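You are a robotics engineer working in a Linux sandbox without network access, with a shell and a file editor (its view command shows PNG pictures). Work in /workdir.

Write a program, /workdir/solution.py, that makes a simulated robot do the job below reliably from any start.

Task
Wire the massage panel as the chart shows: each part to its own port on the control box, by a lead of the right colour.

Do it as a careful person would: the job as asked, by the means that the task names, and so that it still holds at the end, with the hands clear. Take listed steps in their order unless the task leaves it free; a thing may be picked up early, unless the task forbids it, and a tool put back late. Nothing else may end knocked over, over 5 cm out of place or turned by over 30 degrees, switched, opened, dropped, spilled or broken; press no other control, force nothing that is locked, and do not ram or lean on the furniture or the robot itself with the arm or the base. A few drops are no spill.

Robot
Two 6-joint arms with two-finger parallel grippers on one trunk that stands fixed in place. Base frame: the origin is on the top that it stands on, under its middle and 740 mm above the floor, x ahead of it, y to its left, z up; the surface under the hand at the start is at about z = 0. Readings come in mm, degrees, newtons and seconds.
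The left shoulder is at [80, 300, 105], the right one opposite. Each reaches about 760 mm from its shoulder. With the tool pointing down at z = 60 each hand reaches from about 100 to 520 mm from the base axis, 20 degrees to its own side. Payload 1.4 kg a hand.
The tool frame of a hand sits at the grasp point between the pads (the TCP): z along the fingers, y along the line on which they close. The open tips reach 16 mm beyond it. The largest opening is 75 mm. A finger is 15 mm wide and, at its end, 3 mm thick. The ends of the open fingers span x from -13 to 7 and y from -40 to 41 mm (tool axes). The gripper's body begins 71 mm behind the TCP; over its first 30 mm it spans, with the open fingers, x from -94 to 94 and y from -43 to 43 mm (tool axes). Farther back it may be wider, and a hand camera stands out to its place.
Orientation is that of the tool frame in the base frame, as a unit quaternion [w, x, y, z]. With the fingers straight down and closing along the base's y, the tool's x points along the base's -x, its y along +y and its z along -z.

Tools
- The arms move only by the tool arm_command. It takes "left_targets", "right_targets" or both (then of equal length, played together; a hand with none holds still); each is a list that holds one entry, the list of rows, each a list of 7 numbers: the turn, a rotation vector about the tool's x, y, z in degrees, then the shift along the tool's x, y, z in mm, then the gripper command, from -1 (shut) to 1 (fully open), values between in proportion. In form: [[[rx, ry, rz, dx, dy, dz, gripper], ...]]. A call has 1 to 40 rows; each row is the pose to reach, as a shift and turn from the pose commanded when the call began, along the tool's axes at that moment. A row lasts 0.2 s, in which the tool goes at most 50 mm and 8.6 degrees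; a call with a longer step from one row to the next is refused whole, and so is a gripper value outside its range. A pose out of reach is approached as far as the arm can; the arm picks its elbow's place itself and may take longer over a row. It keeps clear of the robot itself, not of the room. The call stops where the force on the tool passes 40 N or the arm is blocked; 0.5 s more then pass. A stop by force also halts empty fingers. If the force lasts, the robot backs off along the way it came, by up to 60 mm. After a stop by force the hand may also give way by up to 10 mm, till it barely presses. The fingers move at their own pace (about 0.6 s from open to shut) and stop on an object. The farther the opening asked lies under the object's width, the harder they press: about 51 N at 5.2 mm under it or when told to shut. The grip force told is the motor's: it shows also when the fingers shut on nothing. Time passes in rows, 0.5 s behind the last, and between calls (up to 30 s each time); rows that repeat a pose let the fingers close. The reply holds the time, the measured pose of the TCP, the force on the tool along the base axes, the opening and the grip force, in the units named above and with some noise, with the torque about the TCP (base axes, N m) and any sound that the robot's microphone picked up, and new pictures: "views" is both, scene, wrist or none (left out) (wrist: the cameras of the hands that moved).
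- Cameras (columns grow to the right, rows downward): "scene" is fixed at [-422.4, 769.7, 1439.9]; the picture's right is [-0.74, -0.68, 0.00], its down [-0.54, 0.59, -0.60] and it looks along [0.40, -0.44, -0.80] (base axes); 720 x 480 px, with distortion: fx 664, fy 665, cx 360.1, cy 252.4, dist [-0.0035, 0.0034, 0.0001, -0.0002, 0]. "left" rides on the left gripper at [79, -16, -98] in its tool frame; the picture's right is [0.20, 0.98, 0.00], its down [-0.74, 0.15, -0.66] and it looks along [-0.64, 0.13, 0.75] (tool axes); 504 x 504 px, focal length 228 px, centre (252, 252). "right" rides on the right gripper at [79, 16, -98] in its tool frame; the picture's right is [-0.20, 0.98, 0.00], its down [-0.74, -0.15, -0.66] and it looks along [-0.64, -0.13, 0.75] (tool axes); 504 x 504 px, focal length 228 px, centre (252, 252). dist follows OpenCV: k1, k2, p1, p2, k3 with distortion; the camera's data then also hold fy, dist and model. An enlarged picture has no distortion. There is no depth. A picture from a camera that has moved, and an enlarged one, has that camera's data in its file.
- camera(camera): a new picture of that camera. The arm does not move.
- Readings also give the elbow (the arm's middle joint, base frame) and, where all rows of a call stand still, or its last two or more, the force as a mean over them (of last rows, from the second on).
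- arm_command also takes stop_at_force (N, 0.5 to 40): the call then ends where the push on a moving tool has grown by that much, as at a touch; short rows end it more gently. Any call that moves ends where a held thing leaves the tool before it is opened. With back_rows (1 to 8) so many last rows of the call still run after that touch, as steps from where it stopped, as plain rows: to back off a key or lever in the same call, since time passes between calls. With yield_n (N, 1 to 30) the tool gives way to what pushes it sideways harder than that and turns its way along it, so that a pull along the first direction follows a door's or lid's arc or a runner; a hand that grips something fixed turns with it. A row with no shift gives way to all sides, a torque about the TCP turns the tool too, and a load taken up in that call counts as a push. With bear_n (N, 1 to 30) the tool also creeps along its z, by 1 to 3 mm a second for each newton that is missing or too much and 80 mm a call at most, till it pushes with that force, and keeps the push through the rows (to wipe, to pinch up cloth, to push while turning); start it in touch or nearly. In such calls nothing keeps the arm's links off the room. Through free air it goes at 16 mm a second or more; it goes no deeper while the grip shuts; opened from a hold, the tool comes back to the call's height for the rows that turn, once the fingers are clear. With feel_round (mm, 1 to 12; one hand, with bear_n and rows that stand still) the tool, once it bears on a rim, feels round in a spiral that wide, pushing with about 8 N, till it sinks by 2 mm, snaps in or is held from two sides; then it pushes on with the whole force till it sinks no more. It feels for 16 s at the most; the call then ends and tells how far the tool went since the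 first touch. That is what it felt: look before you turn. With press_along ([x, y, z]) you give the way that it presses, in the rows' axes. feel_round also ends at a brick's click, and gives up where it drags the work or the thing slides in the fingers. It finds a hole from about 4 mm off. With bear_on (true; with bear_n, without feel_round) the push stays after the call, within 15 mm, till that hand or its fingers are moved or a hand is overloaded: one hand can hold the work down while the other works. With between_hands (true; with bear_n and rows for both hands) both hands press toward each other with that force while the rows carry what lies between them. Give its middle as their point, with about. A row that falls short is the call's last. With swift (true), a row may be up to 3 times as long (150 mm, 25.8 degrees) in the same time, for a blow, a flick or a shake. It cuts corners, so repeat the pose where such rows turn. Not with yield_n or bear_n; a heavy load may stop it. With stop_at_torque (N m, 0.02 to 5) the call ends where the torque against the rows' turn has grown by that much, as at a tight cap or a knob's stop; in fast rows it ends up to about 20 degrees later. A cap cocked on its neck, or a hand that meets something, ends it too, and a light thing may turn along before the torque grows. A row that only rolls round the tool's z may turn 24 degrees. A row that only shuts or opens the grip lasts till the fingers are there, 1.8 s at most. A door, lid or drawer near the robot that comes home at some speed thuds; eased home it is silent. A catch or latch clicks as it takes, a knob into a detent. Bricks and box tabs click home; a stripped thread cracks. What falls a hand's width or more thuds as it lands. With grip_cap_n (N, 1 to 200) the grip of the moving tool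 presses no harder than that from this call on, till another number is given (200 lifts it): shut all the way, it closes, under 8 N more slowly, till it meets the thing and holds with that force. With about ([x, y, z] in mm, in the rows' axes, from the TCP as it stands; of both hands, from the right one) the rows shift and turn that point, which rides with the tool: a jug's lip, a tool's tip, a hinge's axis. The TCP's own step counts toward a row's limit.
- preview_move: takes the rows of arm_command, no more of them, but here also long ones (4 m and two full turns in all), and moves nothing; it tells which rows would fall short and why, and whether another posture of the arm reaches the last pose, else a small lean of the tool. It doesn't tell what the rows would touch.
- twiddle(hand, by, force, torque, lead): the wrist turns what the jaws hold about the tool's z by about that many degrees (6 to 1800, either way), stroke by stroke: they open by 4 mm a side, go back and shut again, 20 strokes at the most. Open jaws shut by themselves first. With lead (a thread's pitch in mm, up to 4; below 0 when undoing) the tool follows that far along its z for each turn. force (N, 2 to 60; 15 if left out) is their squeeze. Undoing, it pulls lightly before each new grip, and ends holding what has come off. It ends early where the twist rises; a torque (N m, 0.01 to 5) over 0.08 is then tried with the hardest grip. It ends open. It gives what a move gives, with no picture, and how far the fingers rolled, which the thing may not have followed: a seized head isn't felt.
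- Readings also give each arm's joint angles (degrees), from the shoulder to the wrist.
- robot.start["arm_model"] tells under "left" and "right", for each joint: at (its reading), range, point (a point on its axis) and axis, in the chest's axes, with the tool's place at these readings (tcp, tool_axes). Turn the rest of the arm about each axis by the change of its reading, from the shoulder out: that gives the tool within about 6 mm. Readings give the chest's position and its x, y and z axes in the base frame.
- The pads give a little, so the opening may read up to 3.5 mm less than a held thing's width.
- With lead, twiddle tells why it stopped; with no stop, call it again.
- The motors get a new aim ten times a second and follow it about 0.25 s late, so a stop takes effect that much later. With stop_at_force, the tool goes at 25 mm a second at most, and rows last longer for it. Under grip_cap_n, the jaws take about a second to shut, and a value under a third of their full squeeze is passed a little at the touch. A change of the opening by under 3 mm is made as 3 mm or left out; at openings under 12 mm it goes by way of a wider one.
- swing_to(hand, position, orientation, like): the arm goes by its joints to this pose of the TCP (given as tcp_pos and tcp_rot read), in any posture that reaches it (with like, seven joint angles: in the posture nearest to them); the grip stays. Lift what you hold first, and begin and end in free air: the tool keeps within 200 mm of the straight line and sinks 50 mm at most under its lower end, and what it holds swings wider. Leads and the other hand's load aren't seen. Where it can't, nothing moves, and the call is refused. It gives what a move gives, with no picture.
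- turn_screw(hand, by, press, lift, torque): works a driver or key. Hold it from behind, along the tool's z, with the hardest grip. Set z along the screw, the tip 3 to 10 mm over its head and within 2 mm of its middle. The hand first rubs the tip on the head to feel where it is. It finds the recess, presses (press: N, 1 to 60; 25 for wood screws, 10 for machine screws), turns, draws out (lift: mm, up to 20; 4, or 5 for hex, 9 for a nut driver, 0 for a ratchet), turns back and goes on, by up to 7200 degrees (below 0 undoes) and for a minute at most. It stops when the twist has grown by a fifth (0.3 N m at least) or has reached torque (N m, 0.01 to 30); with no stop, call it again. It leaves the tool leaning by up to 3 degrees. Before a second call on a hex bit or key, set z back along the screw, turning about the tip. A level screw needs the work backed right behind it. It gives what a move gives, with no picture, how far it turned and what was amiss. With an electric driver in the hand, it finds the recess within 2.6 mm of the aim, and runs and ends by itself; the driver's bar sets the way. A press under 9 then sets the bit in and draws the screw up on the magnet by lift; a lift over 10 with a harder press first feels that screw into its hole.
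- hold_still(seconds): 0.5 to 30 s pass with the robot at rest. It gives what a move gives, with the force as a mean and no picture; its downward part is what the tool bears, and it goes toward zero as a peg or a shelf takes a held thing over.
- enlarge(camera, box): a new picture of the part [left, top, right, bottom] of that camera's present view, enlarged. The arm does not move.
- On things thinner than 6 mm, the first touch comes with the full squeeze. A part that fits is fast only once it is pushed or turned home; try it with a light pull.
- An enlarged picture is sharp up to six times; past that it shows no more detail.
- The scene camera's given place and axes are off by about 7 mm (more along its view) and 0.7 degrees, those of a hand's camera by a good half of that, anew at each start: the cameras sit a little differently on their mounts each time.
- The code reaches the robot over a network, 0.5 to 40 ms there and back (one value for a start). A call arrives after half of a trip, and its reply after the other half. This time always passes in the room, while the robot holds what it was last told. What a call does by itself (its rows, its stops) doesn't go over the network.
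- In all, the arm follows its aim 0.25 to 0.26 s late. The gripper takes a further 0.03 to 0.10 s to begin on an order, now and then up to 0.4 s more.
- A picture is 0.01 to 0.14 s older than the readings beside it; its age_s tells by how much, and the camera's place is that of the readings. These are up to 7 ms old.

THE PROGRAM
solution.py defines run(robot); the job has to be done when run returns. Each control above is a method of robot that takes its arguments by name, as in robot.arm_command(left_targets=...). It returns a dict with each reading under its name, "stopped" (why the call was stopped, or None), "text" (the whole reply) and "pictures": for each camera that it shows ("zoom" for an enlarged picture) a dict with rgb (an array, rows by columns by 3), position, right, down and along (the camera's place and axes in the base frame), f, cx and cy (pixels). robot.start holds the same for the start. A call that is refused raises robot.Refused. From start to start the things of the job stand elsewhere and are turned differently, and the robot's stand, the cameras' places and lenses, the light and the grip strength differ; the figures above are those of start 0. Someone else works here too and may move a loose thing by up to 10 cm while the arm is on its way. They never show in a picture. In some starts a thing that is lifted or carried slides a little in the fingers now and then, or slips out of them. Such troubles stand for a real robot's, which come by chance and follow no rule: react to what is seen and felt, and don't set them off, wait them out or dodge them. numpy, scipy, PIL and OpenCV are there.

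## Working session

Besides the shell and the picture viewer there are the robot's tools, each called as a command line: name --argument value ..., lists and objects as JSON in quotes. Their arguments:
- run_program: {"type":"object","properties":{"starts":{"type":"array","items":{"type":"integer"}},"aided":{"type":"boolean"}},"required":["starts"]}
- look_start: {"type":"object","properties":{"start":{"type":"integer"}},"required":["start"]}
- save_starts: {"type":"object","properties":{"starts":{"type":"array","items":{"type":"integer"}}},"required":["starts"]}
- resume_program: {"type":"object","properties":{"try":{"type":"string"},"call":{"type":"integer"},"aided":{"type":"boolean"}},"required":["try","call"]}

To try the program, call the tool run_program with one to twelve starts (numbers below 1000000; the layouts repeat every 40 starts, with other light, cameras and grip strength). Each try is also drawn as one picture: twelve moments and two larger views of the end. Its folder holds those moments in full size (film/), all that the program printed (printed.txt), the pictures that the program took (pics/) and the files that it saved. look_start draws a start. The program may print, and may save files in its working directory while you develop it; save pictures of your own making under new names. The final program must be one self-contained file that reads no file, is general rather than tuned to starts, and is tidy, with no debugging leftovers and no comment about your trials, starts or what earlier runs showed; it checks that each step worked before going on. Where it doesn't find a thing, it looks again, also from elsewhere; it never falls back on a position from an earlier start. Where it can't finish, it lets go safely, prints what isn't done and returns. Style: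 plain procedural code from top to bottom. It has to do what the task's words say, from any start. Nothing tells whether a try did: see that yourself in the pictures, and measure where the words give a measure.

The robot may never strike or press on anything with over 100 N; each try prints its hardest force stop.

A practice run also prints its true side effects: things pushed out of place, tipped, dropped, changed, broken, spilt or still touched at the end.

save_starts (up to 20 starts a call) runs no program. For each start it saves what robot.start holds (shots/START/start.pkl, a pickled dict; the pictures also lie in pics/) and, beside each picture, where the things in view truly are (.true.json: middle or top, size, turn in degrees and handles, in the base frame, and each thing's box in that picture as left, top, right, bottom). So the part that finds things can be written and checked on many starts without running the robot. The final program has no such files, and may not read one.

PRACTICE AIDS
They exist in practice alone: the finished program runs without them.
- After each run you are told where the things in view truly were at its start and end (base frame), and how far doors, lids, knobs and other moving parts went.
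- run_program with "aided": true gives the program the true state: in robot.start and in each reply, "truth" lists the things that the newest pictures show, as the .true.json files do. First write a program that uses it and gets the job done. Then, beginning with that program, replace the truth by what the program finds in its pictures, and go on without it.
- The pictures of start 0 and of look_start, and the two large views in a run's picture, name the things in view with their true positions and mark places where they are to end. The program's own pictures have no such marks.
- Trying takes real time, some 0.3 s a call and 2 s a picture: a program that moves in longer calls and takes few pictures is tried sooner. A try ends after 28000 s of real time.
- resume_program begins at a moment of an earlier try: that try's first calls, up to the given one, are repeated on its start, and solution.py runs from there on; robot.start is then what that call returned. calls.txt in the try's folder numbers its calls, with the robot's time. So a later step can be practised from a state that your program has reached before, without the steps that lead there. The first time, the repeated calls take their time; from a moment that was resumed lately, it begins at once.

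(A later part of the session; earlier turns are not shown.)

View /workdir/pics/m.png

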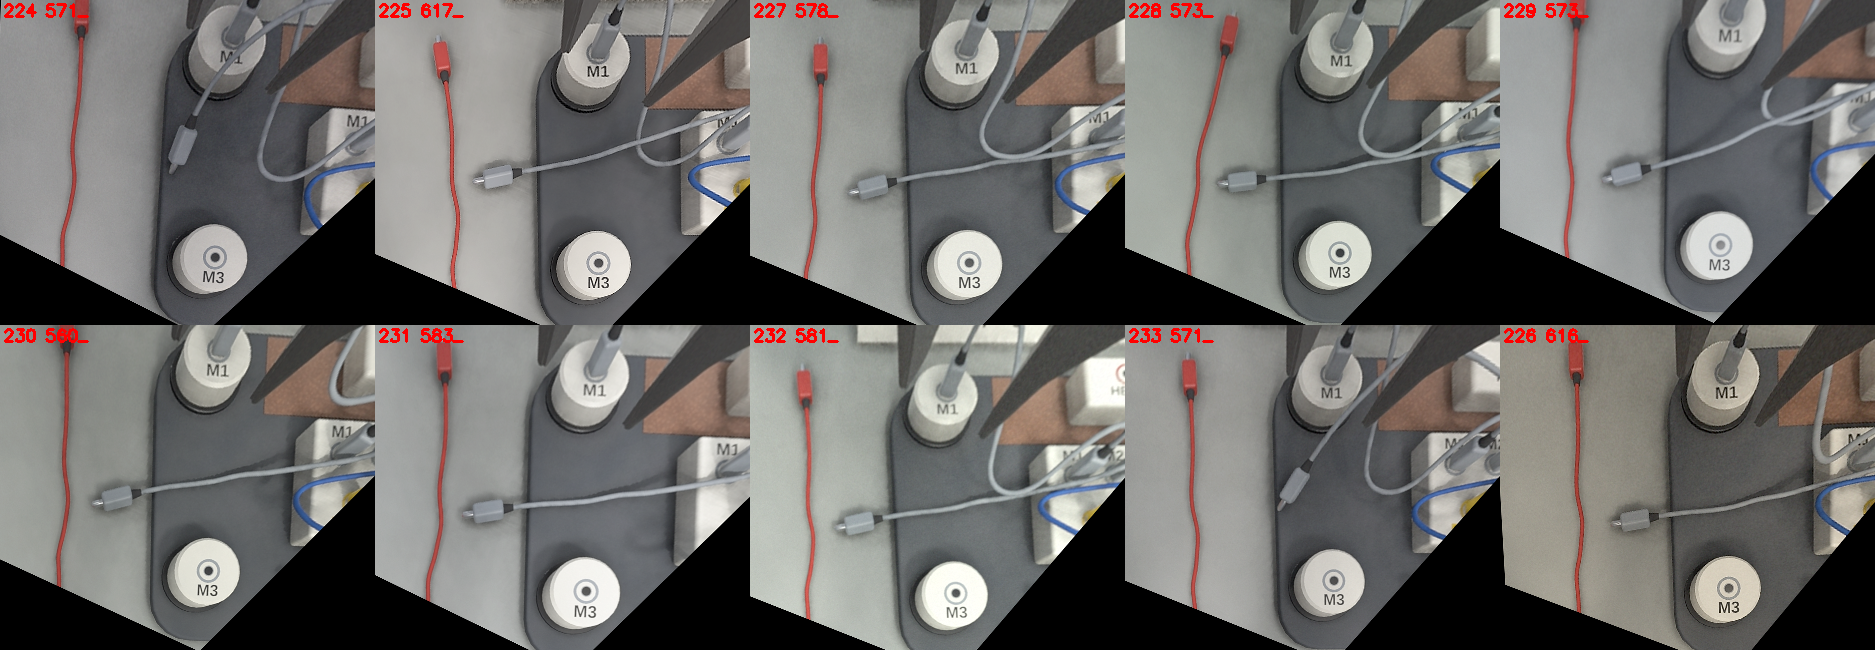

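```bash
cd /workdir; ls; ls src; wc -l src/p*.py solution.py; ls dev | tail -30
```

```text
__pycache__
dev
pics
runs
shots
solution.py
src
start0
arc_test.py
b.py
c.py
cen.py
centres.json
checks.py
cl.py
comb_test.py
cp.py
crop.py
cs.py
ct
dbg.py
ends.py
ev.py
ez.py
final.py
hf.py
hf2.py
hf3.py
hop.py
lay.py
lay2.py
lay3.py
lh.py
lk.py
m1lay.py
m3lay.py
map.py
mk
mot.py
mot2.py
n.sh
near.py
off.py
p1.py
p2.py
p3.py
p4.py
pan.py
piv.py
pk.py
pk2.py
pk3.py
pl.py
plans.py
ports.py
pp.py
prev.py
prev2.py
ps.py
q1.py
q10.py
q11.py
q12.py
q13.py
q14.py
q2.py
q3.py
q4.py
q5.py
q6.py
q7.py
q8.py
q9.py
recal.py
rf.py
seat.py
seat_test.py
sl.py
sq.py
t.py
top.py
tq.py
tr.sh
tri.py
v.py
w.py
x1.py
x2.py
y.py
yl.py
yl3.py
z.py
   384 src/p1.py
   313 src/p2.py
   298 src/p3.py
   813 src/p4.py
     8 src/pan.py
    15 src/piv.py
    13 src/pk.py
    14 src/pk2.py
    10 src/pk3.py
     8 src/pl.py
    17 src/plans.py
    20 src/ports.py
    10 src/pp.py
    11 src/prev.py
    14 src/prev2.py
     5 src/ps.py
  1779 solution.py
  3732 total
e8.py
final_040.py
final_047.py
final_054.py
hand.py
hops.pkl
kin.py
mont.py
show.py
sil.py
sol_024.py
solution_028.py
src_022
src_024
src_026b
src_027
src_028
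src_031
src_038
src_039
src_040
src_041
src_047
src_054
st14.pkl
t1.py
t2.py
t3.py
t4.py
t5.py
```

```bash
cd /workdir/src; cat p4*.py
```

```text
# ---------------------------------------------------------------- planning

def spare(job, arm, point, azimuth, tilt, room=8, margin=2):
    """True if the arm can stand there, and a little higher, with room around the hand."""
    T = hand_pose(point, azimuth, tilt)
    higher = hand_pose(point + 18 * UP, azimuth, tilt)
    return min(reach(arm, T), reach(arm, higher)) > margin and clearance(job, T) > room and clear_of_shoulder(arm, T)


def floor_under(plug):
    return min(ground(plug.centre), plug.centre[2])


def finger_room(T, gap, floor):
    """How far the fingertips, opened to `gap`, stay above those parts of the panel that are higher than `floor`."""
    tips = apply(T, [(x, side * (gap / 2 + y), z) for side in (-1, 1)
                     for x, y, z in ((-8, 3, 16), (5, 3, 16), (-11, 4, 10), (-14, 6, 4), (7, 6, 4))])
    under = ground(tips, 1.5)
    return (tips[:, 2] - under)[under > floor].min(initial=20)


def plan_pick(job, arm, plug, reverse=False, slack=0):
    """The handiest grip by which the arm can take a plug, best well behind its middle; or None.

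    The camera stands on the side of the pin, or in `reverse` on that of the cord. Beside an edge,
    the fingers open less, come down off centre, or at worst brush it. `slack` narrows the margins.
    """
    liked, floor = 10 if reverse else max(-15, plug.pitch - 62), floor_under(plug)
    centre, axis = plug.centre, plug_axis(plug.azimuth, plug.pitch)
    if plug.pitch < 10 and centre[2] < floor + 10:
        centre, axis = at_height(centre, floor + 6.2), heading(plug.azimuth)
    ways = [(swing, OPEN_GAP, 0) for swing in range(-30, 31, 10) if abs(swing) <= 20 + 3 * slack]
    ways += [(0, NARROW_GAP, aside) for aside in range(-1 - slack, 2 + slack)]
    options = sorted((2 * abs(swing) + abs(tilt - liked) + 2 * (OPEN_GAP - gap) + 20 * abs(aside) + 12 * (7 - back)
                      + 15 * brush, plug.azimuth + 180 * reverse + swing, tilt, gap, aside, back, brush)
                     for swing, gap, aside in ways for tilt in range(-25, 35, 5) for brush in (0, 4)
                     for back in ((1,) if reverse else (7, 5, 3, 1)) if -68 < tilt - plug.pitch < 14 + slack)
    for cost, azimuth, tilt, gap, aside, back, brush in options:
        point = centre - back * axis + aside * heading(azimuth + 90)
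        if (finger_room(hand_pose(point, azimuth, tilt), gap, floor) > -brush
                and spare(job, arm, point + 2 * UP, azimuth, tilt, 8 - slack, 2 - slack / 2)):
            return SimpleNamespace(cost=cost, point=point, azimuth=azimuth, tilt=tilt, gap=gap, back=back)
    return None


def plan_drag(job, arm, plug):
    """The way over the free table, and the hand's tilt, to drag a plug so that its lead follows; or None.

    Near the chart, the hand leans away from it.
    """
    likely = plug.pitch < 15 and (plug.fit > .65 or not ground(plug.centre, 22))
    grip = likely and plan_pick(job, arm, plug, reverse=True)
    if not grip:
        return None
    for swing, (length, tilt) in product((0, 20, -20, 40, -40, 60, -60, 80, -80),
                                         ((60, grip.tilt), (60, 35), (45, 35))):
        way = (length + swing ** 2 / 80) * heading(plug.azimuth + swing)
        path = plug.centre + np.outer([.3, .65, 1], way)
        x, y, _ = apply(invert(job.room), path[-1])
        if (x < CHART_FOOT and abs(y) < 380 and not ground(path[-1], 25) and ground(path, 22).max() <= PANEL_TOP
                and min(clearance(job, eased_pose(arm, point, grip.azimuth, tilt)) for point in path) > 10):
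            return way, tilt
    return None


def view_blocked(job, arm, socket, azimuth):
    """True if a seated plug would stand between the camera and the socket."""
    sight = heading(azimuth + 8 * arm.side)[:2]
    others = [np.subtract(other, socket) for other in job.seated]
    return any(0 < other @ sight < 50 and abs(other @ [sight[1], -sight[0]]) < 11 for other in others)


def plan_insertion(job, arm, socket, liked, tilts=range(LEAST_TILT, 42, 4)):
    """An azimuth close to `liked`, and a tilt, at which the arm can plug into a socket, or None."""
    def cost(azimuth, tilt):
        elbow = joints_for(arm, hand_pose(point, azimuth, tilt))[2]
        return (abs(azimuth - liked) + 3 * abs(tilt - tilts[0]) + 3 * max(62 - elbow, 0)
                + 45 * view_blocked(job, arm, socket, azimuth))

    point = at_height(socket, SOCKET_TOP + 16)
    options = sorted((cost(azimuth, tilt), azimuth, tilt) for azimuth in liked + np.arange(-170, 180, 10)
                     for tilt in tilts)
    return next((SimpleNamespace(cost=cost, azimuth=azimuth, tilt=tilt) for cost, azimuth, tilt in options
                 if spare(job, arm, point, azimuth, tilt, 15)), None)


def plan_wall(job, arm, most_tilt, near, azimuth, anchor=None):
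    """A place on a motor's side, the way toward it and the hand's tilt, to stand a plug upright; or None.

    It should be close to `near` and take little turning from `azimuth`. If the lead has a seated end,
    it must be within reach of that and should face away from it, lest the cord wind round the plug.
    The less the tilt, the better the camera tells where the wall is.
    """
    def turning(point, one, other):
        return abs(twist(arm, point, one) - twist(arm, point, other))

    options = []
    for motor in MOTORS:
        plugged = any(span(motor, socket) < 1 for socket in job.seated)
        for inward in range(0, 360, 15):
            point = motor - MOTOR_RADIUS * heading(inward)
            cost = span(point, near) + .5 * turning(point, inward, azimuth) + 150 * plugged
            if anchor is None:
                options.append((cost, point, inward))
            elif span(point, anchor) < 190:
                askew = turning(point, inward, azimuth_of(point[:2] - anchor))
                options.append((cost + .5 * askew + 100 * (askew > 90), point, inward))
    return next(((point, inward, tilt) for _, point, inward in sorted(options, key=lambda option: option[0])
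                 for tilt in range(LEAST_TILT, most_tilt + 1, 4)
                 if spare(job, arm, point + 6 * heading(inward) + 12 * UP, inward, tilt)
                 and spare(job, arm, point - 28 * heading(inward) + 10 * UP, inward, max(tilt, 30))), None)


def plan_second_end(job, plug, anchor, socket, slack=0):
    """Which arm brings the free end of a lead from `anchor` to the socket, and how; or None."""
    liked = azimuth_of(np.subtract(socket, anchor))
    if plug.colour == "yellow":
        liked += SLACK_TURN["left" if plug.centre[1] > 0 else "right"]
    plans = []
    for arm in job.arms:
        grip = plan_pick(job, arm, plug, slack=slack)
        fitting = grip and plan_insertion(job, arm, socket, liked)
        wall = fitting and plan_wall(job, arm, fitting.tilt, socket, grip.azimuth, anchor)
        if wall:
            plans.append(SimpleNamespace(arm=arm, wall=wall, azimuth=fitting.azimuth, tilt=fitting.tilt,
                                         cost=.5 * fitting.cost + grip.cost + .3 * span(wall[0], socket)))
    return min(plans, key=lambda plan: plan.cost, default=None)


def wired_ends(job):
    return [(a, b) for _, a, b in WIRING.values() if a in job.seated and b in job.seated]


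def crosses_lead(job, start, end):
    """True if the way between two places, seen from above, cuts a lead that is in at both ends."""
    def left_of(a, b, point):
        return wrap(azimuth_of(np.subtract(point, a)) - azimuth_of(np.subtract(b, a))) > 0

    return any(left_of(start, end, a) != left_of(start, end, b) and left_of(a, b, start) != left_of(a, b, end)
               for a, b in wired_ends(job))


def sidestep(job, socket, azimuth):
    """A step to the hand's side, away from a wired lead that passes close by the socket, lest the pin hook it."""
    side = heading(azimuth + 90)
    for a, b in wired_ends(job):
        along, off = unit(np.subtract(b, a)), np.subtract(socket, a)
        off = off - np.clip(off @ along, 0, span(a, b)) * along
        if np.linalg.norm(off) < 16:
            return 8 * (unit(off) @ side[:2]) * side
    return 0 * side


def plan_first_end(job, arm, lead):
    """To which side of the box the arm lays a lead out, and how it plugs it into its port; or None.

    The yellow lead's end comes to lie between two motors, so it is aimed at the middle of that gap.
    An arm that faces the panel best lays the slackest leads to the front left, away from the other ports.
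    """
    x = 10 if lead.colour == "yellow" else -10
    ways = [(0, 90 * side, at_height((x, lead.port[1] + 215 * side), 15)) for side in (-1, 1)]
    if faces_panel(arm) and span(lead.port, lead.socket) < 110:
        ways.append((-400, 135, at_height(lead.port, 15) + 215 * heading(135)))
    plans = []
    for cost, way, spot in ways:
        free_end, askew = (SimpleNamespace(colour=lead.colour, centre=spot + 10 * UP, azimuth=azimuth, pitch=40)
                           for azimuth in (way, way - 20 * np.sign(way)))
        then = plan_second_end(job, free_end, lead.port, lead.socket)
        fitting = then and plan_insertion(job, arm, lead.port, wrap(way + 180))
        if fitting:
            cost += (fitting.cost + then.cost + .3 * span(spot, lead.socket) + max(span(spot, base_of(arm)) - 640, 0)
                     + 150 * crosses_lead(job, spot[:2], lead.port) + 120 * (not plan_pick(job, then.arm, askew)))
            plans.append(SimpleNamespace(arm=arm, azimuth=fitting.azimuth, tilt=fitting.tilt, cost=cost, spot=spot))
    return min(plans, key=lambda plan: plan.cost, default=None)


# ---------------------------------------------------------------- looking for plugs

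def nearest_arm(job, place):
    return min(job.arms, key=lambda arm: span(base_of(arm), place))


def look_at(job, place, distance, azimuth=None, least_tilt=-20):
    """Bring the nearest arm's camera over a place, as steeply as it may; return that arm, or None."""
    arm = nearest_arm(job, place)
    if azimuth is None:
        azimuth = azimuth_of(base_of(arm) - place)
    for closer, swing, tilt in product((0, 30), (0, 30, -30, 60, -60, 90, -90), range(least_tilt, 45, 5)):
        goal = viewing(arm, place, distance - closer, azimuth + swing, tilt)
        T = hand_pose(*goal)
        if reach(arm, T) > 2 and clearance(job, T) > 15 and clear_of_shoulder(arm, T):
            take_turn(job, arm)
            if abs(reading(arm, "finger_gap") - OPEN_GAP) > 4:
                set_gap(arm, OPEN_GAP)
            travel(arm, goal)
            return arm
    return None


def look_for(job, colour, place, radius, pitches, azimuth=None):
    """The loose plugs of a colour around a place, except those that have fooled the hand three times."""
    arm = look_at(job, place, 280, azimuth)
    if not arm:
        return []
    plugs = find_plugs(job, arm, take_picture(arm, place, 210 / radius), colour, place, radius, pitches)
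    return [plug for plug in plugs if sum(span(plug.centre, missed) < 10 for missed in job.missed) < 3
            and all(np.linalg.norm(np.cross(unit(plug.centre - plug.eye), at_height(socket, 52) - plug.eye)) > 18
                    for socket in job.seated)]


def find_loose_lead(job, lead, plans):
    """Search the table for a plug of the lead's colour, and for the plan of an arm that can take it.

    Returns them, or None, and the plugs that were seen but are out of reach.
    """
    best = min(plans, key=lambda plan: plan.cost)
    near = best.spot if faces_panel(best.arm) and lead.colour == "grey" else base_of(best.arm)
    side = USUAL_SIDE.get(lead.colour, 1 if near[1] > 0 else -1)
    rows = [(-170, 145), (-170, 290)] if lead.colour == "yellow" else [(-170, 290), (-170, 145)]
    rows += [(-50, 320), (80, 300), (-40, 130), (80, 120)]
    aside = 55 * heading(140 * lead.searches) * (lead.searches > 0)
    places = [apply(job.room, (x, y * way, 6)) + aside for x, y in rows for way in (side, -side)]
    seen = []
    for place in lead.lost_at[-1:] + places:
        plugs = [plug for plug in look_for(job, lead.colour, at_height(place, 6), 150, (0, 20))
                 if all(span(plug.centre, spot) > 90 for spot in job.abandoned)]
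        options = [(plan.cost + grip.cost + .5 * abs(plug.centre[1]) - 100 * plug.fit, plug, plan)
                   for plug in plugs for plan in plans
                   for grip in [plan_pick(job, plan.arm, plug, slack=min(lead.searches, 4))] if grip]
        if options:
            return min(options, key=lambda option: option[0])[1:], seen
        seen += plugs
    return None, seen


def check_pitch(job, plug):
    """From above, a flat plug can pass for a steep one; a look from its side tells which it is."""
    azimuth = min(plug.azimuth + 90, plug.azimuth - 90, key=lambda azimuth: heading(azimuth)[0])
    arm = plug.pitch > 12 and look_at(job, plug.centre, 200, azimuth, 20)
    if not arm:
        return plug
    again = find_again(arm, take_picture(arm, plug.centre, 3), plug)
    note(' side',plug,again)
    return again if again.fit > .65 else plug


def find_free_end(job, lead, anchor):
    """Look for the plug at the other end of a seated one: where it was laid, then all around.

    Beside the panel, where other grey leads may lie, it has to point away from the seated end.
    """
    outward = azimuth_of(lead.spot[:2] - anchor)
    views = [(place, None) for place in lead.lost_at[-1:]]
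    views += [(lead.spot, outward + swing) for swing in np.sign(wrap(180 - outward)) * np.array([50, 0, -40])]
    views += [(anchor + 130 * heading(outward + swing)[:2], None) for swing in (0, 50, -50, 110, -110, 180)]
    for place, azimuth in views:
        plugs = look_for(job, lead.colour, at_height(place, 15), 100, (5, 25, 50), azimuth)
        for plug in sorted(plugs, key=lambda plug: span(plug.centre, place) - 200 * plug.fit):
            askew = abs(wrap(plug.azimuth - azimuth_of(plug.centre[:2] - anchor)))
            if (plug.fit > .68 and span(plug.centre, anchor) < 265
                    and (askew < 50 or ground(plug.centre, 22) or lead.colour != "grey")):
                return check_pitch(job, plug)
    return None


def look_at_panel(job, distance, azimuth=None):
    arm = look_at(job, SOCKET_TOP * UP, distance, azimuth)
    if not arm:
        raise RuntimeError("the panel is out of sight")
    return take_picture(arm)


def sight_panel(job):
    """A picture of the panel and where it shows it; from elsewhere if the usual view doesn't."""
    for distance, azimuth in ((300, 180), (330, 160), (330, 200)):
        picture = look_at_panel(job, distance, azimuth)
        (x, y, angle), fit = find_panel_shift(picture)
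        note(' sight',x,y,angle,fit)
        if fit > .35:
            return picture, pose(turn(2, angle), (x, y, 0))
    raise RuntimeError("the panel is not to be recognised")


def follow_panel(job):
    """If the panel has shifted since the first look, move the frame with it. Returns a picture of it."""
    for _ in range(3):
        picture, seen = sight_panel(job)
< truncated lines 288-471 >
...(arm.held.angle - 60, 30))
    return stance_for(point + shift - 11 * heading(azimuth) + height * UP, azimuth, tilt, arm.held.tip)


def stand_upright(arm, plan):
    """Push the pin against a motor's side under a light grip, rising as the plug swings round,
    till it sits so that it is upright at the planned tilt of the hand.

    `plan.beyond` keeps how much farther off than it looks that wall has turned out to be.
    """
    def sine(angle):
        return np.sin(np.radians(angle))

    def see_wall():
        motor = plan.wall[0] + MOTOR_RADIUS * inward
        return find_motor(take_picture(arm, motor, 2.6), motor) - (MOTOR_RADIUS + 2.5) * inward

    def lean_on_wall(lean, hand_tilt, pushes=1):
        goal = (point + (plan.beyond - 1 - length * sine(lean)) * inward
                + max(length * sine(90 - lean) - 9 - .275 * lean, 12 if lean < 20 else -99) * UP)
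        for _ in range(pushes):
            forget_aim(arm)
            move(arm, hand_pose(goal, azimuth, hand_tilt), step=3)
            note('  push',lean,plan.beyond,(stance(arm)[0]-goal)@inward,stance(arm)[0][2]-goal[2],reading(arm,'wrist_force'),reading(arm,'finger_force'))
            if (goal - stance(arm)[0]) @ inward < 1.2:
                break
        return stance(arm)[0]

    def learn(lean):
        plan.beyond += np.clip(.9 * ((pads - point) @ inward + 1 + length * sine(lean) - plan.beyond), -4, 5)

    measure_plug(arm)
    _, azimuth, tilt = plan.wall
    last_lean = plan.tilt - tilt
    inward, length = heading(azimuth), arm.held.ahead + nose(arm.held.colour) - 2
    glide(arm, before_wall(arm, plan, 15), step=15)
    point = see_wall()
    if span(point, plan.wall[0]) > 14:
        raise RuntimeError("the panel has shifted")
    start = before_wall(arm, plan, -15, point - plan.wall[0])
    move(arm, hand_pose(start[0] + 30 * UP, *start[1:]))
    settle(arm, hand_pose(*start), 2)
    squeeze(arm, 3)
    for lean, hand_tilt in ((40, start[2]), (27 + last_lean / 2, (start[2] + tilt) / 2)):
        if arm.held.angle - start[2] > lean - 8:
            lean_on_wall(lean, hand_tilt, 2)
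    lean_on_wall(last_lean + 15, tilt)
    point = see_wall()
    for lean in last_lean + np.array([6, 2, 2, 2]):
        pads = lean_on_wall(lean, tilt)
        seen = see_held_plug(arm, tilt + lean, at_wall=True)
        if seen.fit < 1.65 or seen.angle < plan.tilt + 6 or plan.beyond > 10:
            break
        learn(seen.angle - tilt)
    squeeze(arm)
    move(arm, *(hand_pose(at_height(pads - 16 * inward, z), azimuth, tilt) for z in (pads[2], SOCKET_TOP + 52)),
         step=10)
    arm.held = held_plug(arm.held.colour, tilt + lean, arm.held.ahead)
    measure_plug(arm)
    learn(arm.held.angle - tilt)


def push_home(arm, tilt):
    """Push along the plug, if need be rocking it about its tip, till it clicks; then ease off."""
    start, along = stance(arm)[0], held_axis(tilt).tolist()
    rocking = [[*(angle * axis), 0, 0, 0] for axis in (np.array([0, 1, 0]), held_axis(tilt + 90))
               for angle in (3, 6, 0, -6, -3, 0)]
    for force, rows in ((27, [[0] * 6] * 8), (30, rocking)):
        send_rows(arm, rows, bear_n=force, press_along=along, about=arm.held.tip.tolist())
        note('  feel',stance(arm)[0]-start,reading(arm,'wrist_force'),arm.clicked)
        if arm.clicked or start[2] - stance(arm)[0][2] > PINS[arm.held.colour][0] + 8:
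            break
    send_rows(arm, [[0] * 6] * 3, bear_n=3, press_along=along)
    note('  eased',stance(arm)[0]-start,reading(arm,'wrist_force'))
    forget_aim(arm)
    return arm.clicked


def push_again(arm, floor, tilt):
    """If the pin is well down in its hole, let the plug straighten, take it higher up and push once more."""
    seen = see_held_plug(arm, tilt, at_wall=True)
    note('  depth',floor-apply(tool_now(arm),seen.tip)[2],seen)
    if seen.fit < 1.65 or floor - apply(tool_now(arm), seen.tip)[2] < 6:
        return False
    set_gap(arm, NARROW_GAP)
    rise(arm, max(5 - seen.ahead, 1), 3)
    squeeze(arm)
    arm.held = held_plug(seen.colour, tilt, max(seen.ahead, 5))
    return holding(arm) and push_home(arm, tilt)


def insert(arm, socket, beside, azimuth, tilt, nudge):
    """Set the pin down `beside` the socket, hop it into the hole as the camera shows, and push it home."""
    def tip_at(point):
        return hand_pose(point, azimuth, tilt, arm.held.tip)

    aim, arm.clicked = beside - 4.5 * UP, False
    settle(arm, tip_at(aim + 21 * UP), 1.5, 10)
    for hop in range(7):
        above = aim + (11 if hop else 16) * UP
        move(arm, tip_at(above - 5 * heading(azimuth + 30)), tip_at(above - 3 * UP), tip_at(aim), step=2.5)
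        picture = take_picture(arm, socket, 3.6)
        tip = apply(picture.tool, arm.held.tip)
        if hop == 0:
            floor = tip[2]
            aim[2] = floor - 4.5
        sunk = np.clip(floor - tip[2], 0, 2)
        pin = on_level(picture, project(picture, tip), SOCKET_TOP - .25 - sunk)
        miss = at_height(find_ring(picture, socket) + nudge - pin, 0)
        note('  hop',hop,'aim',aim-socket,'tip',tip-socket,'miss',miss[:2],reading(arm,'wrist_force'))
        if hop and (sunk > 1.8 or np.linalg.norm(miss) < .6 + .15 * hop):
            return push_home(arm, tilt) or push_again(arm, floor, tilt)
        if np.linalg.norm(miss) > 22:
            break
        move(arm, tip_at(aim + 11 * UP), step=4)
        aim += miss * (.8 if hop else 1)
    return False


def let_go(arm):
    """Open the fingers and draw them straight up along the lead."""
    set_gap(arm, 23)
    arm.held = None
    rise(arm, 40, 12)
    rise(arm, max(SAFE_HEIGHT - stance(arm)[0][2], 0), 20)


def plug_in(job, plan, socket, anchor=None):
    """Stand the held plug upright and seat it. A lead with no seated end is laid out on the way."""
    arm, place, plan.beyond, failures = plan.arm, at_height(socket, SOCKET_TOP), 0.0, 0
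    for _ in range(8):
        tilts, arrived = arm.held.angle + np.array([2, 4, 0, 6]), span(stance(arm)[0], place) < 25
        fitting = (arm.held.angle < np.clip(plan.tilt + 11, 36 * arrived, 48)
                   and plan_insertion(job, arm, socket, plan.azimuth, tilts))
        note(' fitting',fitting)
        if not fitting:
            if arm.held.angle < plan.tilt + 4 or (arrived and not anchor):
                break
            if anchor:
                swing_over(arm, before_wall(arm, plan, 38), anchor)
            else:
                travel(arm, before_wall(arm, plan, 38), LOW_HEIGHT, 22)
            stand_upright(arm, plan)
            continue
        beside = place - 7.5 * heading(fitting.azimuth) + sidestep(job, socket, fitting.azimuth)
        goal = stance_for(beside + 45 * UP, fitting.azimuth, fitting.tilt, arm.held.tip)
        if arrived:
            travel(arm, goal, 0, 10)
        elif anchor:
            swing_over(arm, goal, anchor)
        else:
            carry(arm, goal, place + 1.15 * (plan.spot - place))
        measure_plug(arm)
        if abs(arm.held.angle + 2 - fitting.tilt) > 4:
            continue
        if insert(arm, place, beside, fitting.azimuth, fitting.tilt, 1.5 * (failures > 1) * heading(120 * failures)):
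            job.seated[socket] = SimpleNamespace(arm=arm, stance=stance(arm), held=arm.held, misses=0)
            let_go(arm)
            peek(arm,place)
            return
        failures += 1
        rise(arm, place[2] + 70 - stance(arm)[0][2], 6)
        arm.held.fit = 0.0
        measure_plug(arm)
    raise RuntimeError("the plug did not go in")


def lay_down(job, arm, lead):
    """Put the held plug flat on the table: out from its seated end, or where the lead was taken."""
    anchor = next((end for end in (lead.port, lead.socket) if end in job.seated), None)
    if anchor:
        place, azimuth = lead.spot, azimuth_of(lead.spot[:2] - anchor)
    else:
        place, azimuth = lead.home.get(arm.name, (apply(job.room, (-170, 240 * arm.side, 0)), 180))
    tilt = next((tilt for tilt in range(int(max(-15, arm.held.angle - 90)), 30, 3)
                 if spare(job, arm, at_height(place, 20), azimuth, tilt)), 15)
    lean, length = np.radians(arm.held.angle - tilt), np.linalg.norm(arm.held.tip - PAD)
    flat = at_height(place, ground(place, 30) + 9)
    goal = flat + length * ((1 - np.sin(lean)) * heading(azimuth) + max(np.cos(lean), 0) * UP), azimuth, tilt
    if anchor:
        swing_over(arm, goal, anchor)
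    else:
        carry(arm, goal, place - 250 * heading(azimuth))
    lead.lost_at.append(place)
    if lean < np.radians(70):
        squeeze(arm, 3)
        glide(arm, ((goal[0] + flat) / 2, azimuth, tilt), (flat, azimuth, tilt), step=4)
    let_go(arm)


def unplug(job, lead, socket):
    """Take a seated plug as it was let go, pull it out, and put the lead back on the table."""
    arm, (point, azimuth, tilt) = job.seated[socket].arm, job.seated[socket].stance
    take_turn(job, arm)
    set_gap(arm, NARROW_GAP + 3)
    travel(arm, (point + 35 * UP, azimuth, tilt), step=22)
    settle(arm, hand_pose(point + 3 * UP, azimuth, tilt))
    squeeze(arm)
    if not holding(arm):
        job.seated[socket].misses += 1
        if job.seated[socket].misses > 1 and reading(arm, "finger_gap") < 6:
            del job.seated[socket]
        raise RuntimeError("the fingers missed the seated plug")
    arm.held = job.seated.pop(socket).held
    rise(arm, 45, 4)
    lay_down(job, arm, lead)


def dress_slack(job):
    """If the yellow lead has sagged back over the empty ports, push it to the front with shut fingers."""
    for _ in range(2):
        if not slack_over_ports(job):
            return
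        set_gap(job.busy, 3)
        travel(job.busy, (at_height((55, -5), SOCKET_TOP + 12), 180, 5), step=22)
        glide(job.busy, (at_height((-115, 2), SOCKET_TOP + 12), 180, 5), step=10)
        rise(job.busy, SAFE_HEIGHT - SOCKET_TOP, 15)


# ---------------------------------------------------------------- the job

def first_end(job, lead):
    """Plug a lead from the table into its port, with its other end laid out beside the box."""
    plans = [plan for plan in (plan_first_end(job, arm, lead) for arm in job.arms) if plan]
    note('plans',[(p.arm.name,p) for p in plans])
    if not plans:
        raise RuntimeError("the port is out of reach")
    found, out_of_reach = find_loose_lead(job, lead, plans)
    if not found:
        if draw_out(job, out_of_reach):
            return
        lead.searches += 1
        raise RuntimeError(f"no {lead.colour} lead is in reach")
    plug, plan = found
    if not ground(plug.centre, 22):
        lead.home[plan.arm.name] = plug.centre, plug.azimuth
    pick(job, plan.arm, plug)
    plan.wall = plan_wall(job, plan.arm, plan.tilt, *stance(plan.arm)[:2])
    note('wall',plan.wall)
    if not plan.wall:
        raise RuntimeError("there is no place to stand the plug upright")
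    lead.spot, lead.tries, lead.lost_at = plan.spot, 0, []
    plug_in(job, plan, lead.port)


def second_end(job, lead, anchor):
    """Plug in the free end of a lead whose other end is in the socket `anchor`.

    Where that end can't be had after a second look, or has given trouble five times, the lead
    comes out again, to be laid out anew, unless later leads may lie over it.
    """
    socket = lead.socket if anchor == lead.port else lead.port
    lead.tries += 1
    plug = lead.tries <= 5 and find_free_end(job, lead, anchor)
    plan = plug and plan_second_end(job, plug, anchor, socket, 4 * (lead.tries > 1))
    note('free',plug,plan and plan.arm.name,plan)
    if FORCE(lead): plan=None; lead.tries=2
    if plan:
        pick(job, plan.arm, plug)
        plug_in(job, plan, socket, anchor)
    elif lead.tries > 1 and list(job.seated)[-1] == anchor:
        unplug(job, lead, anchor)
    else:
        lead.lost_at += [plug.centre] if plug else []
        lead.searches += lead.tries > 1
        raise RuntimeError("the free end can't be had")
    check_panel(job)
    if lead.colour == "yellow" and set(job.seated) == {lead.port, lead.socket}:
        dress_slack(job)


def recover(job, lead):
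    """After a setback, put down what is held, bring the hand up empty, and look the panel over."""
    for attempt in range(3):
        arm = job.busy
        try:
            if attempt == 0 and arm.held and reading(arm, "finger_gap") > 1.5:
                squeeze(arm)
                lay_down(job, arm, lead)
            else:
                if arm.held or arm.grip < -.9:
                    lead.lost_at.append(stance(arm)[0])
                let_go(arm)
            return check_panel(job)
        except (RuntimeError, arm.robot.Refused) as trouble:
            print(f"{lead.name}: {trouble}.")
            note('TROUBLE',trouble)
    raise RuntimeError("the work can't be taken up again")


def connect(job, lead):
    """Work on a lead till both its ends are seated, or the attempts or the time are used up."""
    last_search = lead.searches + 3
    for _ in range(24):
        seated = [end for end in (lead.port, lead.socket) if end in job.seated]
        if len(seated) == 2 or lead.searches == last_search or job.busy.reply["t"] > TIME_LIMIT:
            return
        checkpoint(job,lead.name,len(seated))
        try:
            if seated:
                second_end(job, lead, seated[0])
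            else:
                first_end(job, lead)
        except (RuntimeError, job.busy.robot.Refused) as trouble:
            print(f"{lead.name}: {trouble}.")
            note('TROUBLE',trouble)
            peek(job.busy,stance(job.busy)[0])
            recover(job, lead)


def unwired(job):
    return [lead for lead in job.leads if lead.port not in job.seated or lead.socket not in job.seated]


def wire(job):
    for _ in range(3):
        job.missed = []
        for lead in unwired(job):
            job.abandoned = [other.spot for other in unwired(job) if other is not lead and other.port in job.seated]
            connect(job, lead)
    park(job.busy)


def run(robot):
    arms = [new_arm(robot, name) for name in ("left", "right")]
    leads = [SimpleNamespace(name=name, colour=colour, port=port, socket=socket,
                             spot=None, home={}, lost_at=[], tries=0, searches=0)
             for name, (colour, port, socket) in WIRING.items()]
    job = SimpleNamespace(arms=arms, busy=arms[1], leads=leads, seated={}, missed=[], abandoned=[],
                          room=np.eye(4), first_seen=None)
    try:
        if not find_panel(job):
            raise RuntimeError("the panel was not found")
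        job.arms = [arm for arm in arms if calibrate(job, arm)]
        if not job.arms:
            raise RuntimeError("neither hand could be located against the panel")
        follow_panel(job)
        wire(job)
    except (RuntimeError, robot.Refused) as trouble:
        print(f"Stopped: {trouble}.")
        set_gap(job.busy, OPEN_GAP)
    left = [lead.name for lead in unwired(job)]
    print(f"Not wired: {', '.join(left)}." if left else "All seven parts are wired.")
```

```bash
cd /workdir/src; sed -n 284,475p p4.py
```

```text
def follow_panel(job):
    """If the panel has shifted since the first look, move the frame with it. Returns a picture of it."""
    for _ in range(3):
        picture, seen = sight_panel(job)
        if job.first_seen is None:
            job.first_seen = seen
        back = job.first_seen @ invert(seen)
        note('panel',-back[:2,3],-azimuth_of(back[:3,0]))
        if np.linalg.norm(apply(back, MOTORS) - MOTORS, axis=1).max() < 2.5:
            break
        job.room = back @ job.room
        for arm in job.arms:
            arm.error[6:9] += apply(back, base_of(arm)) - base_of(arm)
            arm.error[0] += azimuth_of(back[:3, 0])
    return picture


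def slack_over_ports(job):
    """True if the yellow lead shows over the right half of the far row of ports, or behind it."""
    picture = look_at_panel(job, 300, 180)
    x, y = np.mgrid[5:100, -70:-5]
    tints = sample(picture, features(picture, .5) - job.busy.table, np.stack([x, y, 0 * x + SOCKET_TOP], axis=-1))
    yellow = (tints[..., 1:] > .45 * np.array(TINTS["yellow"])).all(axis=-1)
    note('slack',yellow.sum())
    return yellow.sum() > 40


def check_panel(job):
    """Follow the panel, and forget the seated plugs whose sockets show empty from two sides."""
    def showing_empty(sockets, picture):
        holes = find_holes(picture, (0, 0), (280, 360))
        return [socket for socket in sockets if any(span(socket, hole) < 7 for hole in holes)]

    suspects = showing_empty(job.seated, follow_panel(job))
    if suspects:
        note('suspects',suspects)
        for socket in showing_empty(suspects, look_at_panel(job, 350)):
            del job.seated[socket]


# ---------------------------------------------------------------- handling a plug

def approach(job, arm, sighted, reverse=False):
    """Look at a plug from close by and bring the open fingers just over it. Returns it with its grip."""
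    def best_grip():
        return plan_pick(job, arm, plug, reverse) or plan_pick(job, arm, plug, reverse, slack=4)

    take_turn(job, arm)
    job.missed.append(sighted.centre)
    plug, height = sighted, SAFE_HEIGHT
    grip = best_grip()
    for _ in range(3):
        travel(arm, (grip.point - 10 * heading(grip.azimuth) + 40 * UP, grip.azimuth, grip.tilt), height)
        before, plug, height = plug, find_again(arm, take_picture(arm, plug.centre, 2.5), sighted), 0
        grip = best_grip()
        note('pick',plug,grip)
        if plug.fit < GOOD_FIT or not grip:
            raise RuntimeError("the plug can't be taken where it was seen")
        if span(before.centre, plug.centre) < 8 and abs(wrap(before.azimuth - plug.azimuth)) < 15:
            break
    if abs(reading(arm, "finger_gap") - grip.gap) > 3:
        set_gap(arm, grip.gap)
    glide(arm, (grip.point + 25 * UP, grip.azimuth, grip.tilt))
    settle(arm, hand_pose(grip.point + 13 * UP, grip.azimuth, grip.tilt))
    if span(stance(arm)[0], grip.point) > 12:
        raise RuntimeError("the hand can't get over the plug")
    return plug, grip


def lower_around(arm, grip):
    """Lower the fingers around a plug as far as what lies under them lets them; return where they are to shut.

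    If one comes down on a neighbouring plug, they try again closer to the sides of this one.
    """
    for attempt, aside in enumerate((0, 0, 2, -2)):
        point = grip.point + aside * heading(grip.azimuth + 90)
        if attempt:
            rise(arm, max(point[2] + 14 - stance(arm)[0][2], 4), 5)
            set_gap(arm, NARROW_GAP)
            settle(arm, hand_pose(point + 13 * UP, grip.azimuth, grip.tilt))
        move(arm, hand_pose(point - 2.5 * UP, grip.azimuth, grip.tilt), step=3, stop_at_force=26)
        note('  probe',stance(arm)[0]-point,reading(arm,'wrist_force'))
        if stance(arm)[0][2] < point[2] + 3.3 or (reading(arm, "wrist_force")[2] < 15 and not arm.reply["stopped"]):
            break
        note('  BLOCKED')
    return at_height(point, stance(arm)[0][2] + 1.2)


def close_on(arm, plug, grip):
    """Take hold of the plug that lies under the open fingers.

    Gripped corner to corner, it is taken again with the hand rolled as far as the arm allows, so that it turns flat.
    """
    def rolled(way):
        turns = [from_rotvec(way * angle * plug_axis(grip.azimuth, plug.pitch)) @ level[:3, :3]
                 for angle in (22, 15, 10)]
        poses = [pose(R, grip.point + 2 * UP - R @ PAD) for R in turns]
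        return [T for T in poses if reach(arm, T) > 0][:1]

    grip.point = lower_around(arm, grip)
    level = hand_pose(grip.point, grip.azimuth, grip.tilt)
    move(arm, level)
    squeeze(arm)
    note('  gap',reading(arm,'finger_gap'),reading(arm,'finger_force'))
    for T in sorted(rolled(1) + rolled(-1), key=lambda T: -finger_room(T, 30, floor_under(plug))):
        if reading(arm, "finger_gap") > 13.5:
            set_gap(arm, 24)
            move(arm, T, step=3)
            squeeze(arm)
            note('  rolled gap','%.1f'%T[2,1],reading(arm,'finger_gap'),reading(arm,'finger_force'),stance(arm)[0][2])
    if not holding(arm):
        raise RuntimeError("the fingers missed the plug")


def pick(job, arm, sighted):
    """Take a plug by its body, once more if the fingers have only its rear, and lift it a little."""
    plug, grip = approach(job, arm, sighted)
    close_on(arm, plug, grip)
    arm.held = held_plug(plug.colour, 90 - plug.pitch + grip.tilt, grip.back)
    seen = see_held_plug(arm, arm.held.angle)
    if seen.fit > 1.35 and seen.ahead > 11:
        note('  REGRIP')
        arm.held = None
        set_gap(arm, NARROW_GAP + 3)
        grip.point = grip.point + (seen.ahead - 5) * plug_axis(grip.azimuth, 90 - seen.angle + grip.tilt)
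        move(arm, hand_pose(at_height(grip.point, stance(arm)[0][2] + 3), grip.azimuth, grip.tilt), step=3)
        close_on(arm, plug, grip)
        arm.held = held_plug(plug.colour, seen.angle, 5)
    glide(arm, (grip.point + 40 * UP - 15 * heading(grip.azimuth), grip.azimuth, grip.tilt), step=15)
    measure_plug(arm)
    job.missed.pop()


def draw_out(job, plugs):
    """Drag a lead on by its far plug, if it is among these, as its near one lies too close to an arm."""
    pairs = [(plug, nearest_arm(job, plug.centre)) for plug in plugs]
    for plug, arm in sorted(pairs, key=lambda pair: -span(pair[0].centre, base_of(pair[1])) - 100 * pair[0].fit):
        drag = plan_drag(job, arm, plug)
        if drag:
            note('DRAW OUT',plug,drag)
            way, tilt = drag
            plug, grip = approach(job, arm, plug, reverse=True)
            close_on(arm, plug, grip)
            glide(arm, *((at_height(grip.point + share * way, height), grip.azimuth, tilt)
                         for share, height in ((.1, grip.point[2] + 15), (1, 22), (1, 11))), step=8)
            let_go(arm)
            job.missed.pop()
            return True
    return False


def carry(arm, goal, landing):
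    """Lift a whole lead, land its far end, and draw it out from there to `goal`.

    The lead goes round the panel's front where there is room, and else high over it.
    """
    here, azimuth, _ = stance(arm)
    above = landing + 65 * heading(goal[1])
    crossing = here[1] * above[1] < 0
    route = [(at_height((here[0], np.sign(here[1]) * max(abs(here[1]), 200)), CARRY_HEIGHT), azimuth, 15)]
    if abs(here[1]) < 100 or (crossing and faces_panel(arm)):
        route = [(at_height(here, CARRY_HEIGHT), azimuth, 15), (at_height(here, CROSSING_HEIGHT), goal[1], 15),
                 (at_height(landing, CROSSING_HEIGHT), goal[1], 15)]
    elif crossing:
        route += [(at_height((-200, 170 * np.sign(y)), CARRY_HEIGHT), goal[1], 15) for y in (here[1], above[1])]
    glide(arm, (here + 40 * UP, azimuth, 15), *route, (at_height(above, CARRY_HEIGHT), goal[1], 15), step=25)
    peek(arm,above)
    arc = [(at_height(goal[0] + share * (above - goal[0]), height), *goal[1:])
           for share, height in ((.95, 215), (.55, 200), (.25, 160), (.03, 112))]
    glide(arm, *arc, goal, step=16)
    peek(arm,above)


def swing_over(arm, goal, anchor):
    """Take a lead's free end to a stance, as high over the other leads as its length allows."""
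    start, route = stance(arm), []
    for share in np.linspace(0, 1, 8):
        point, azimuth, tilt = between(arm, start, goal, share)
        dome = 50 + np.sqrt(max(205 ** 2 - span(point, anchor) ** 2, 0))
        height = min(dome, SAFE_HEIGHT, point[2] + 1.2 * span(start[0], goal[0]))
        route.append((at_height(point, max(point[2], height)), azimuth, tilt))
    glide(arm, *route, goal, step=22)


def before_wall(arm, plan, height, shift=0):
    """The stance in which the held plug's pin points at the wall, `height` above its top."""
    point, azimuth, tilt = plan.wall
    tilt = max(tilt, min(arm.held.angle - 60, 30))
    return stance_for(point + shift - 11 * heading(azimuth) + height * UP, azimuth, tilt, arm.held.tip)


def stand_upright(arm, plan):
```

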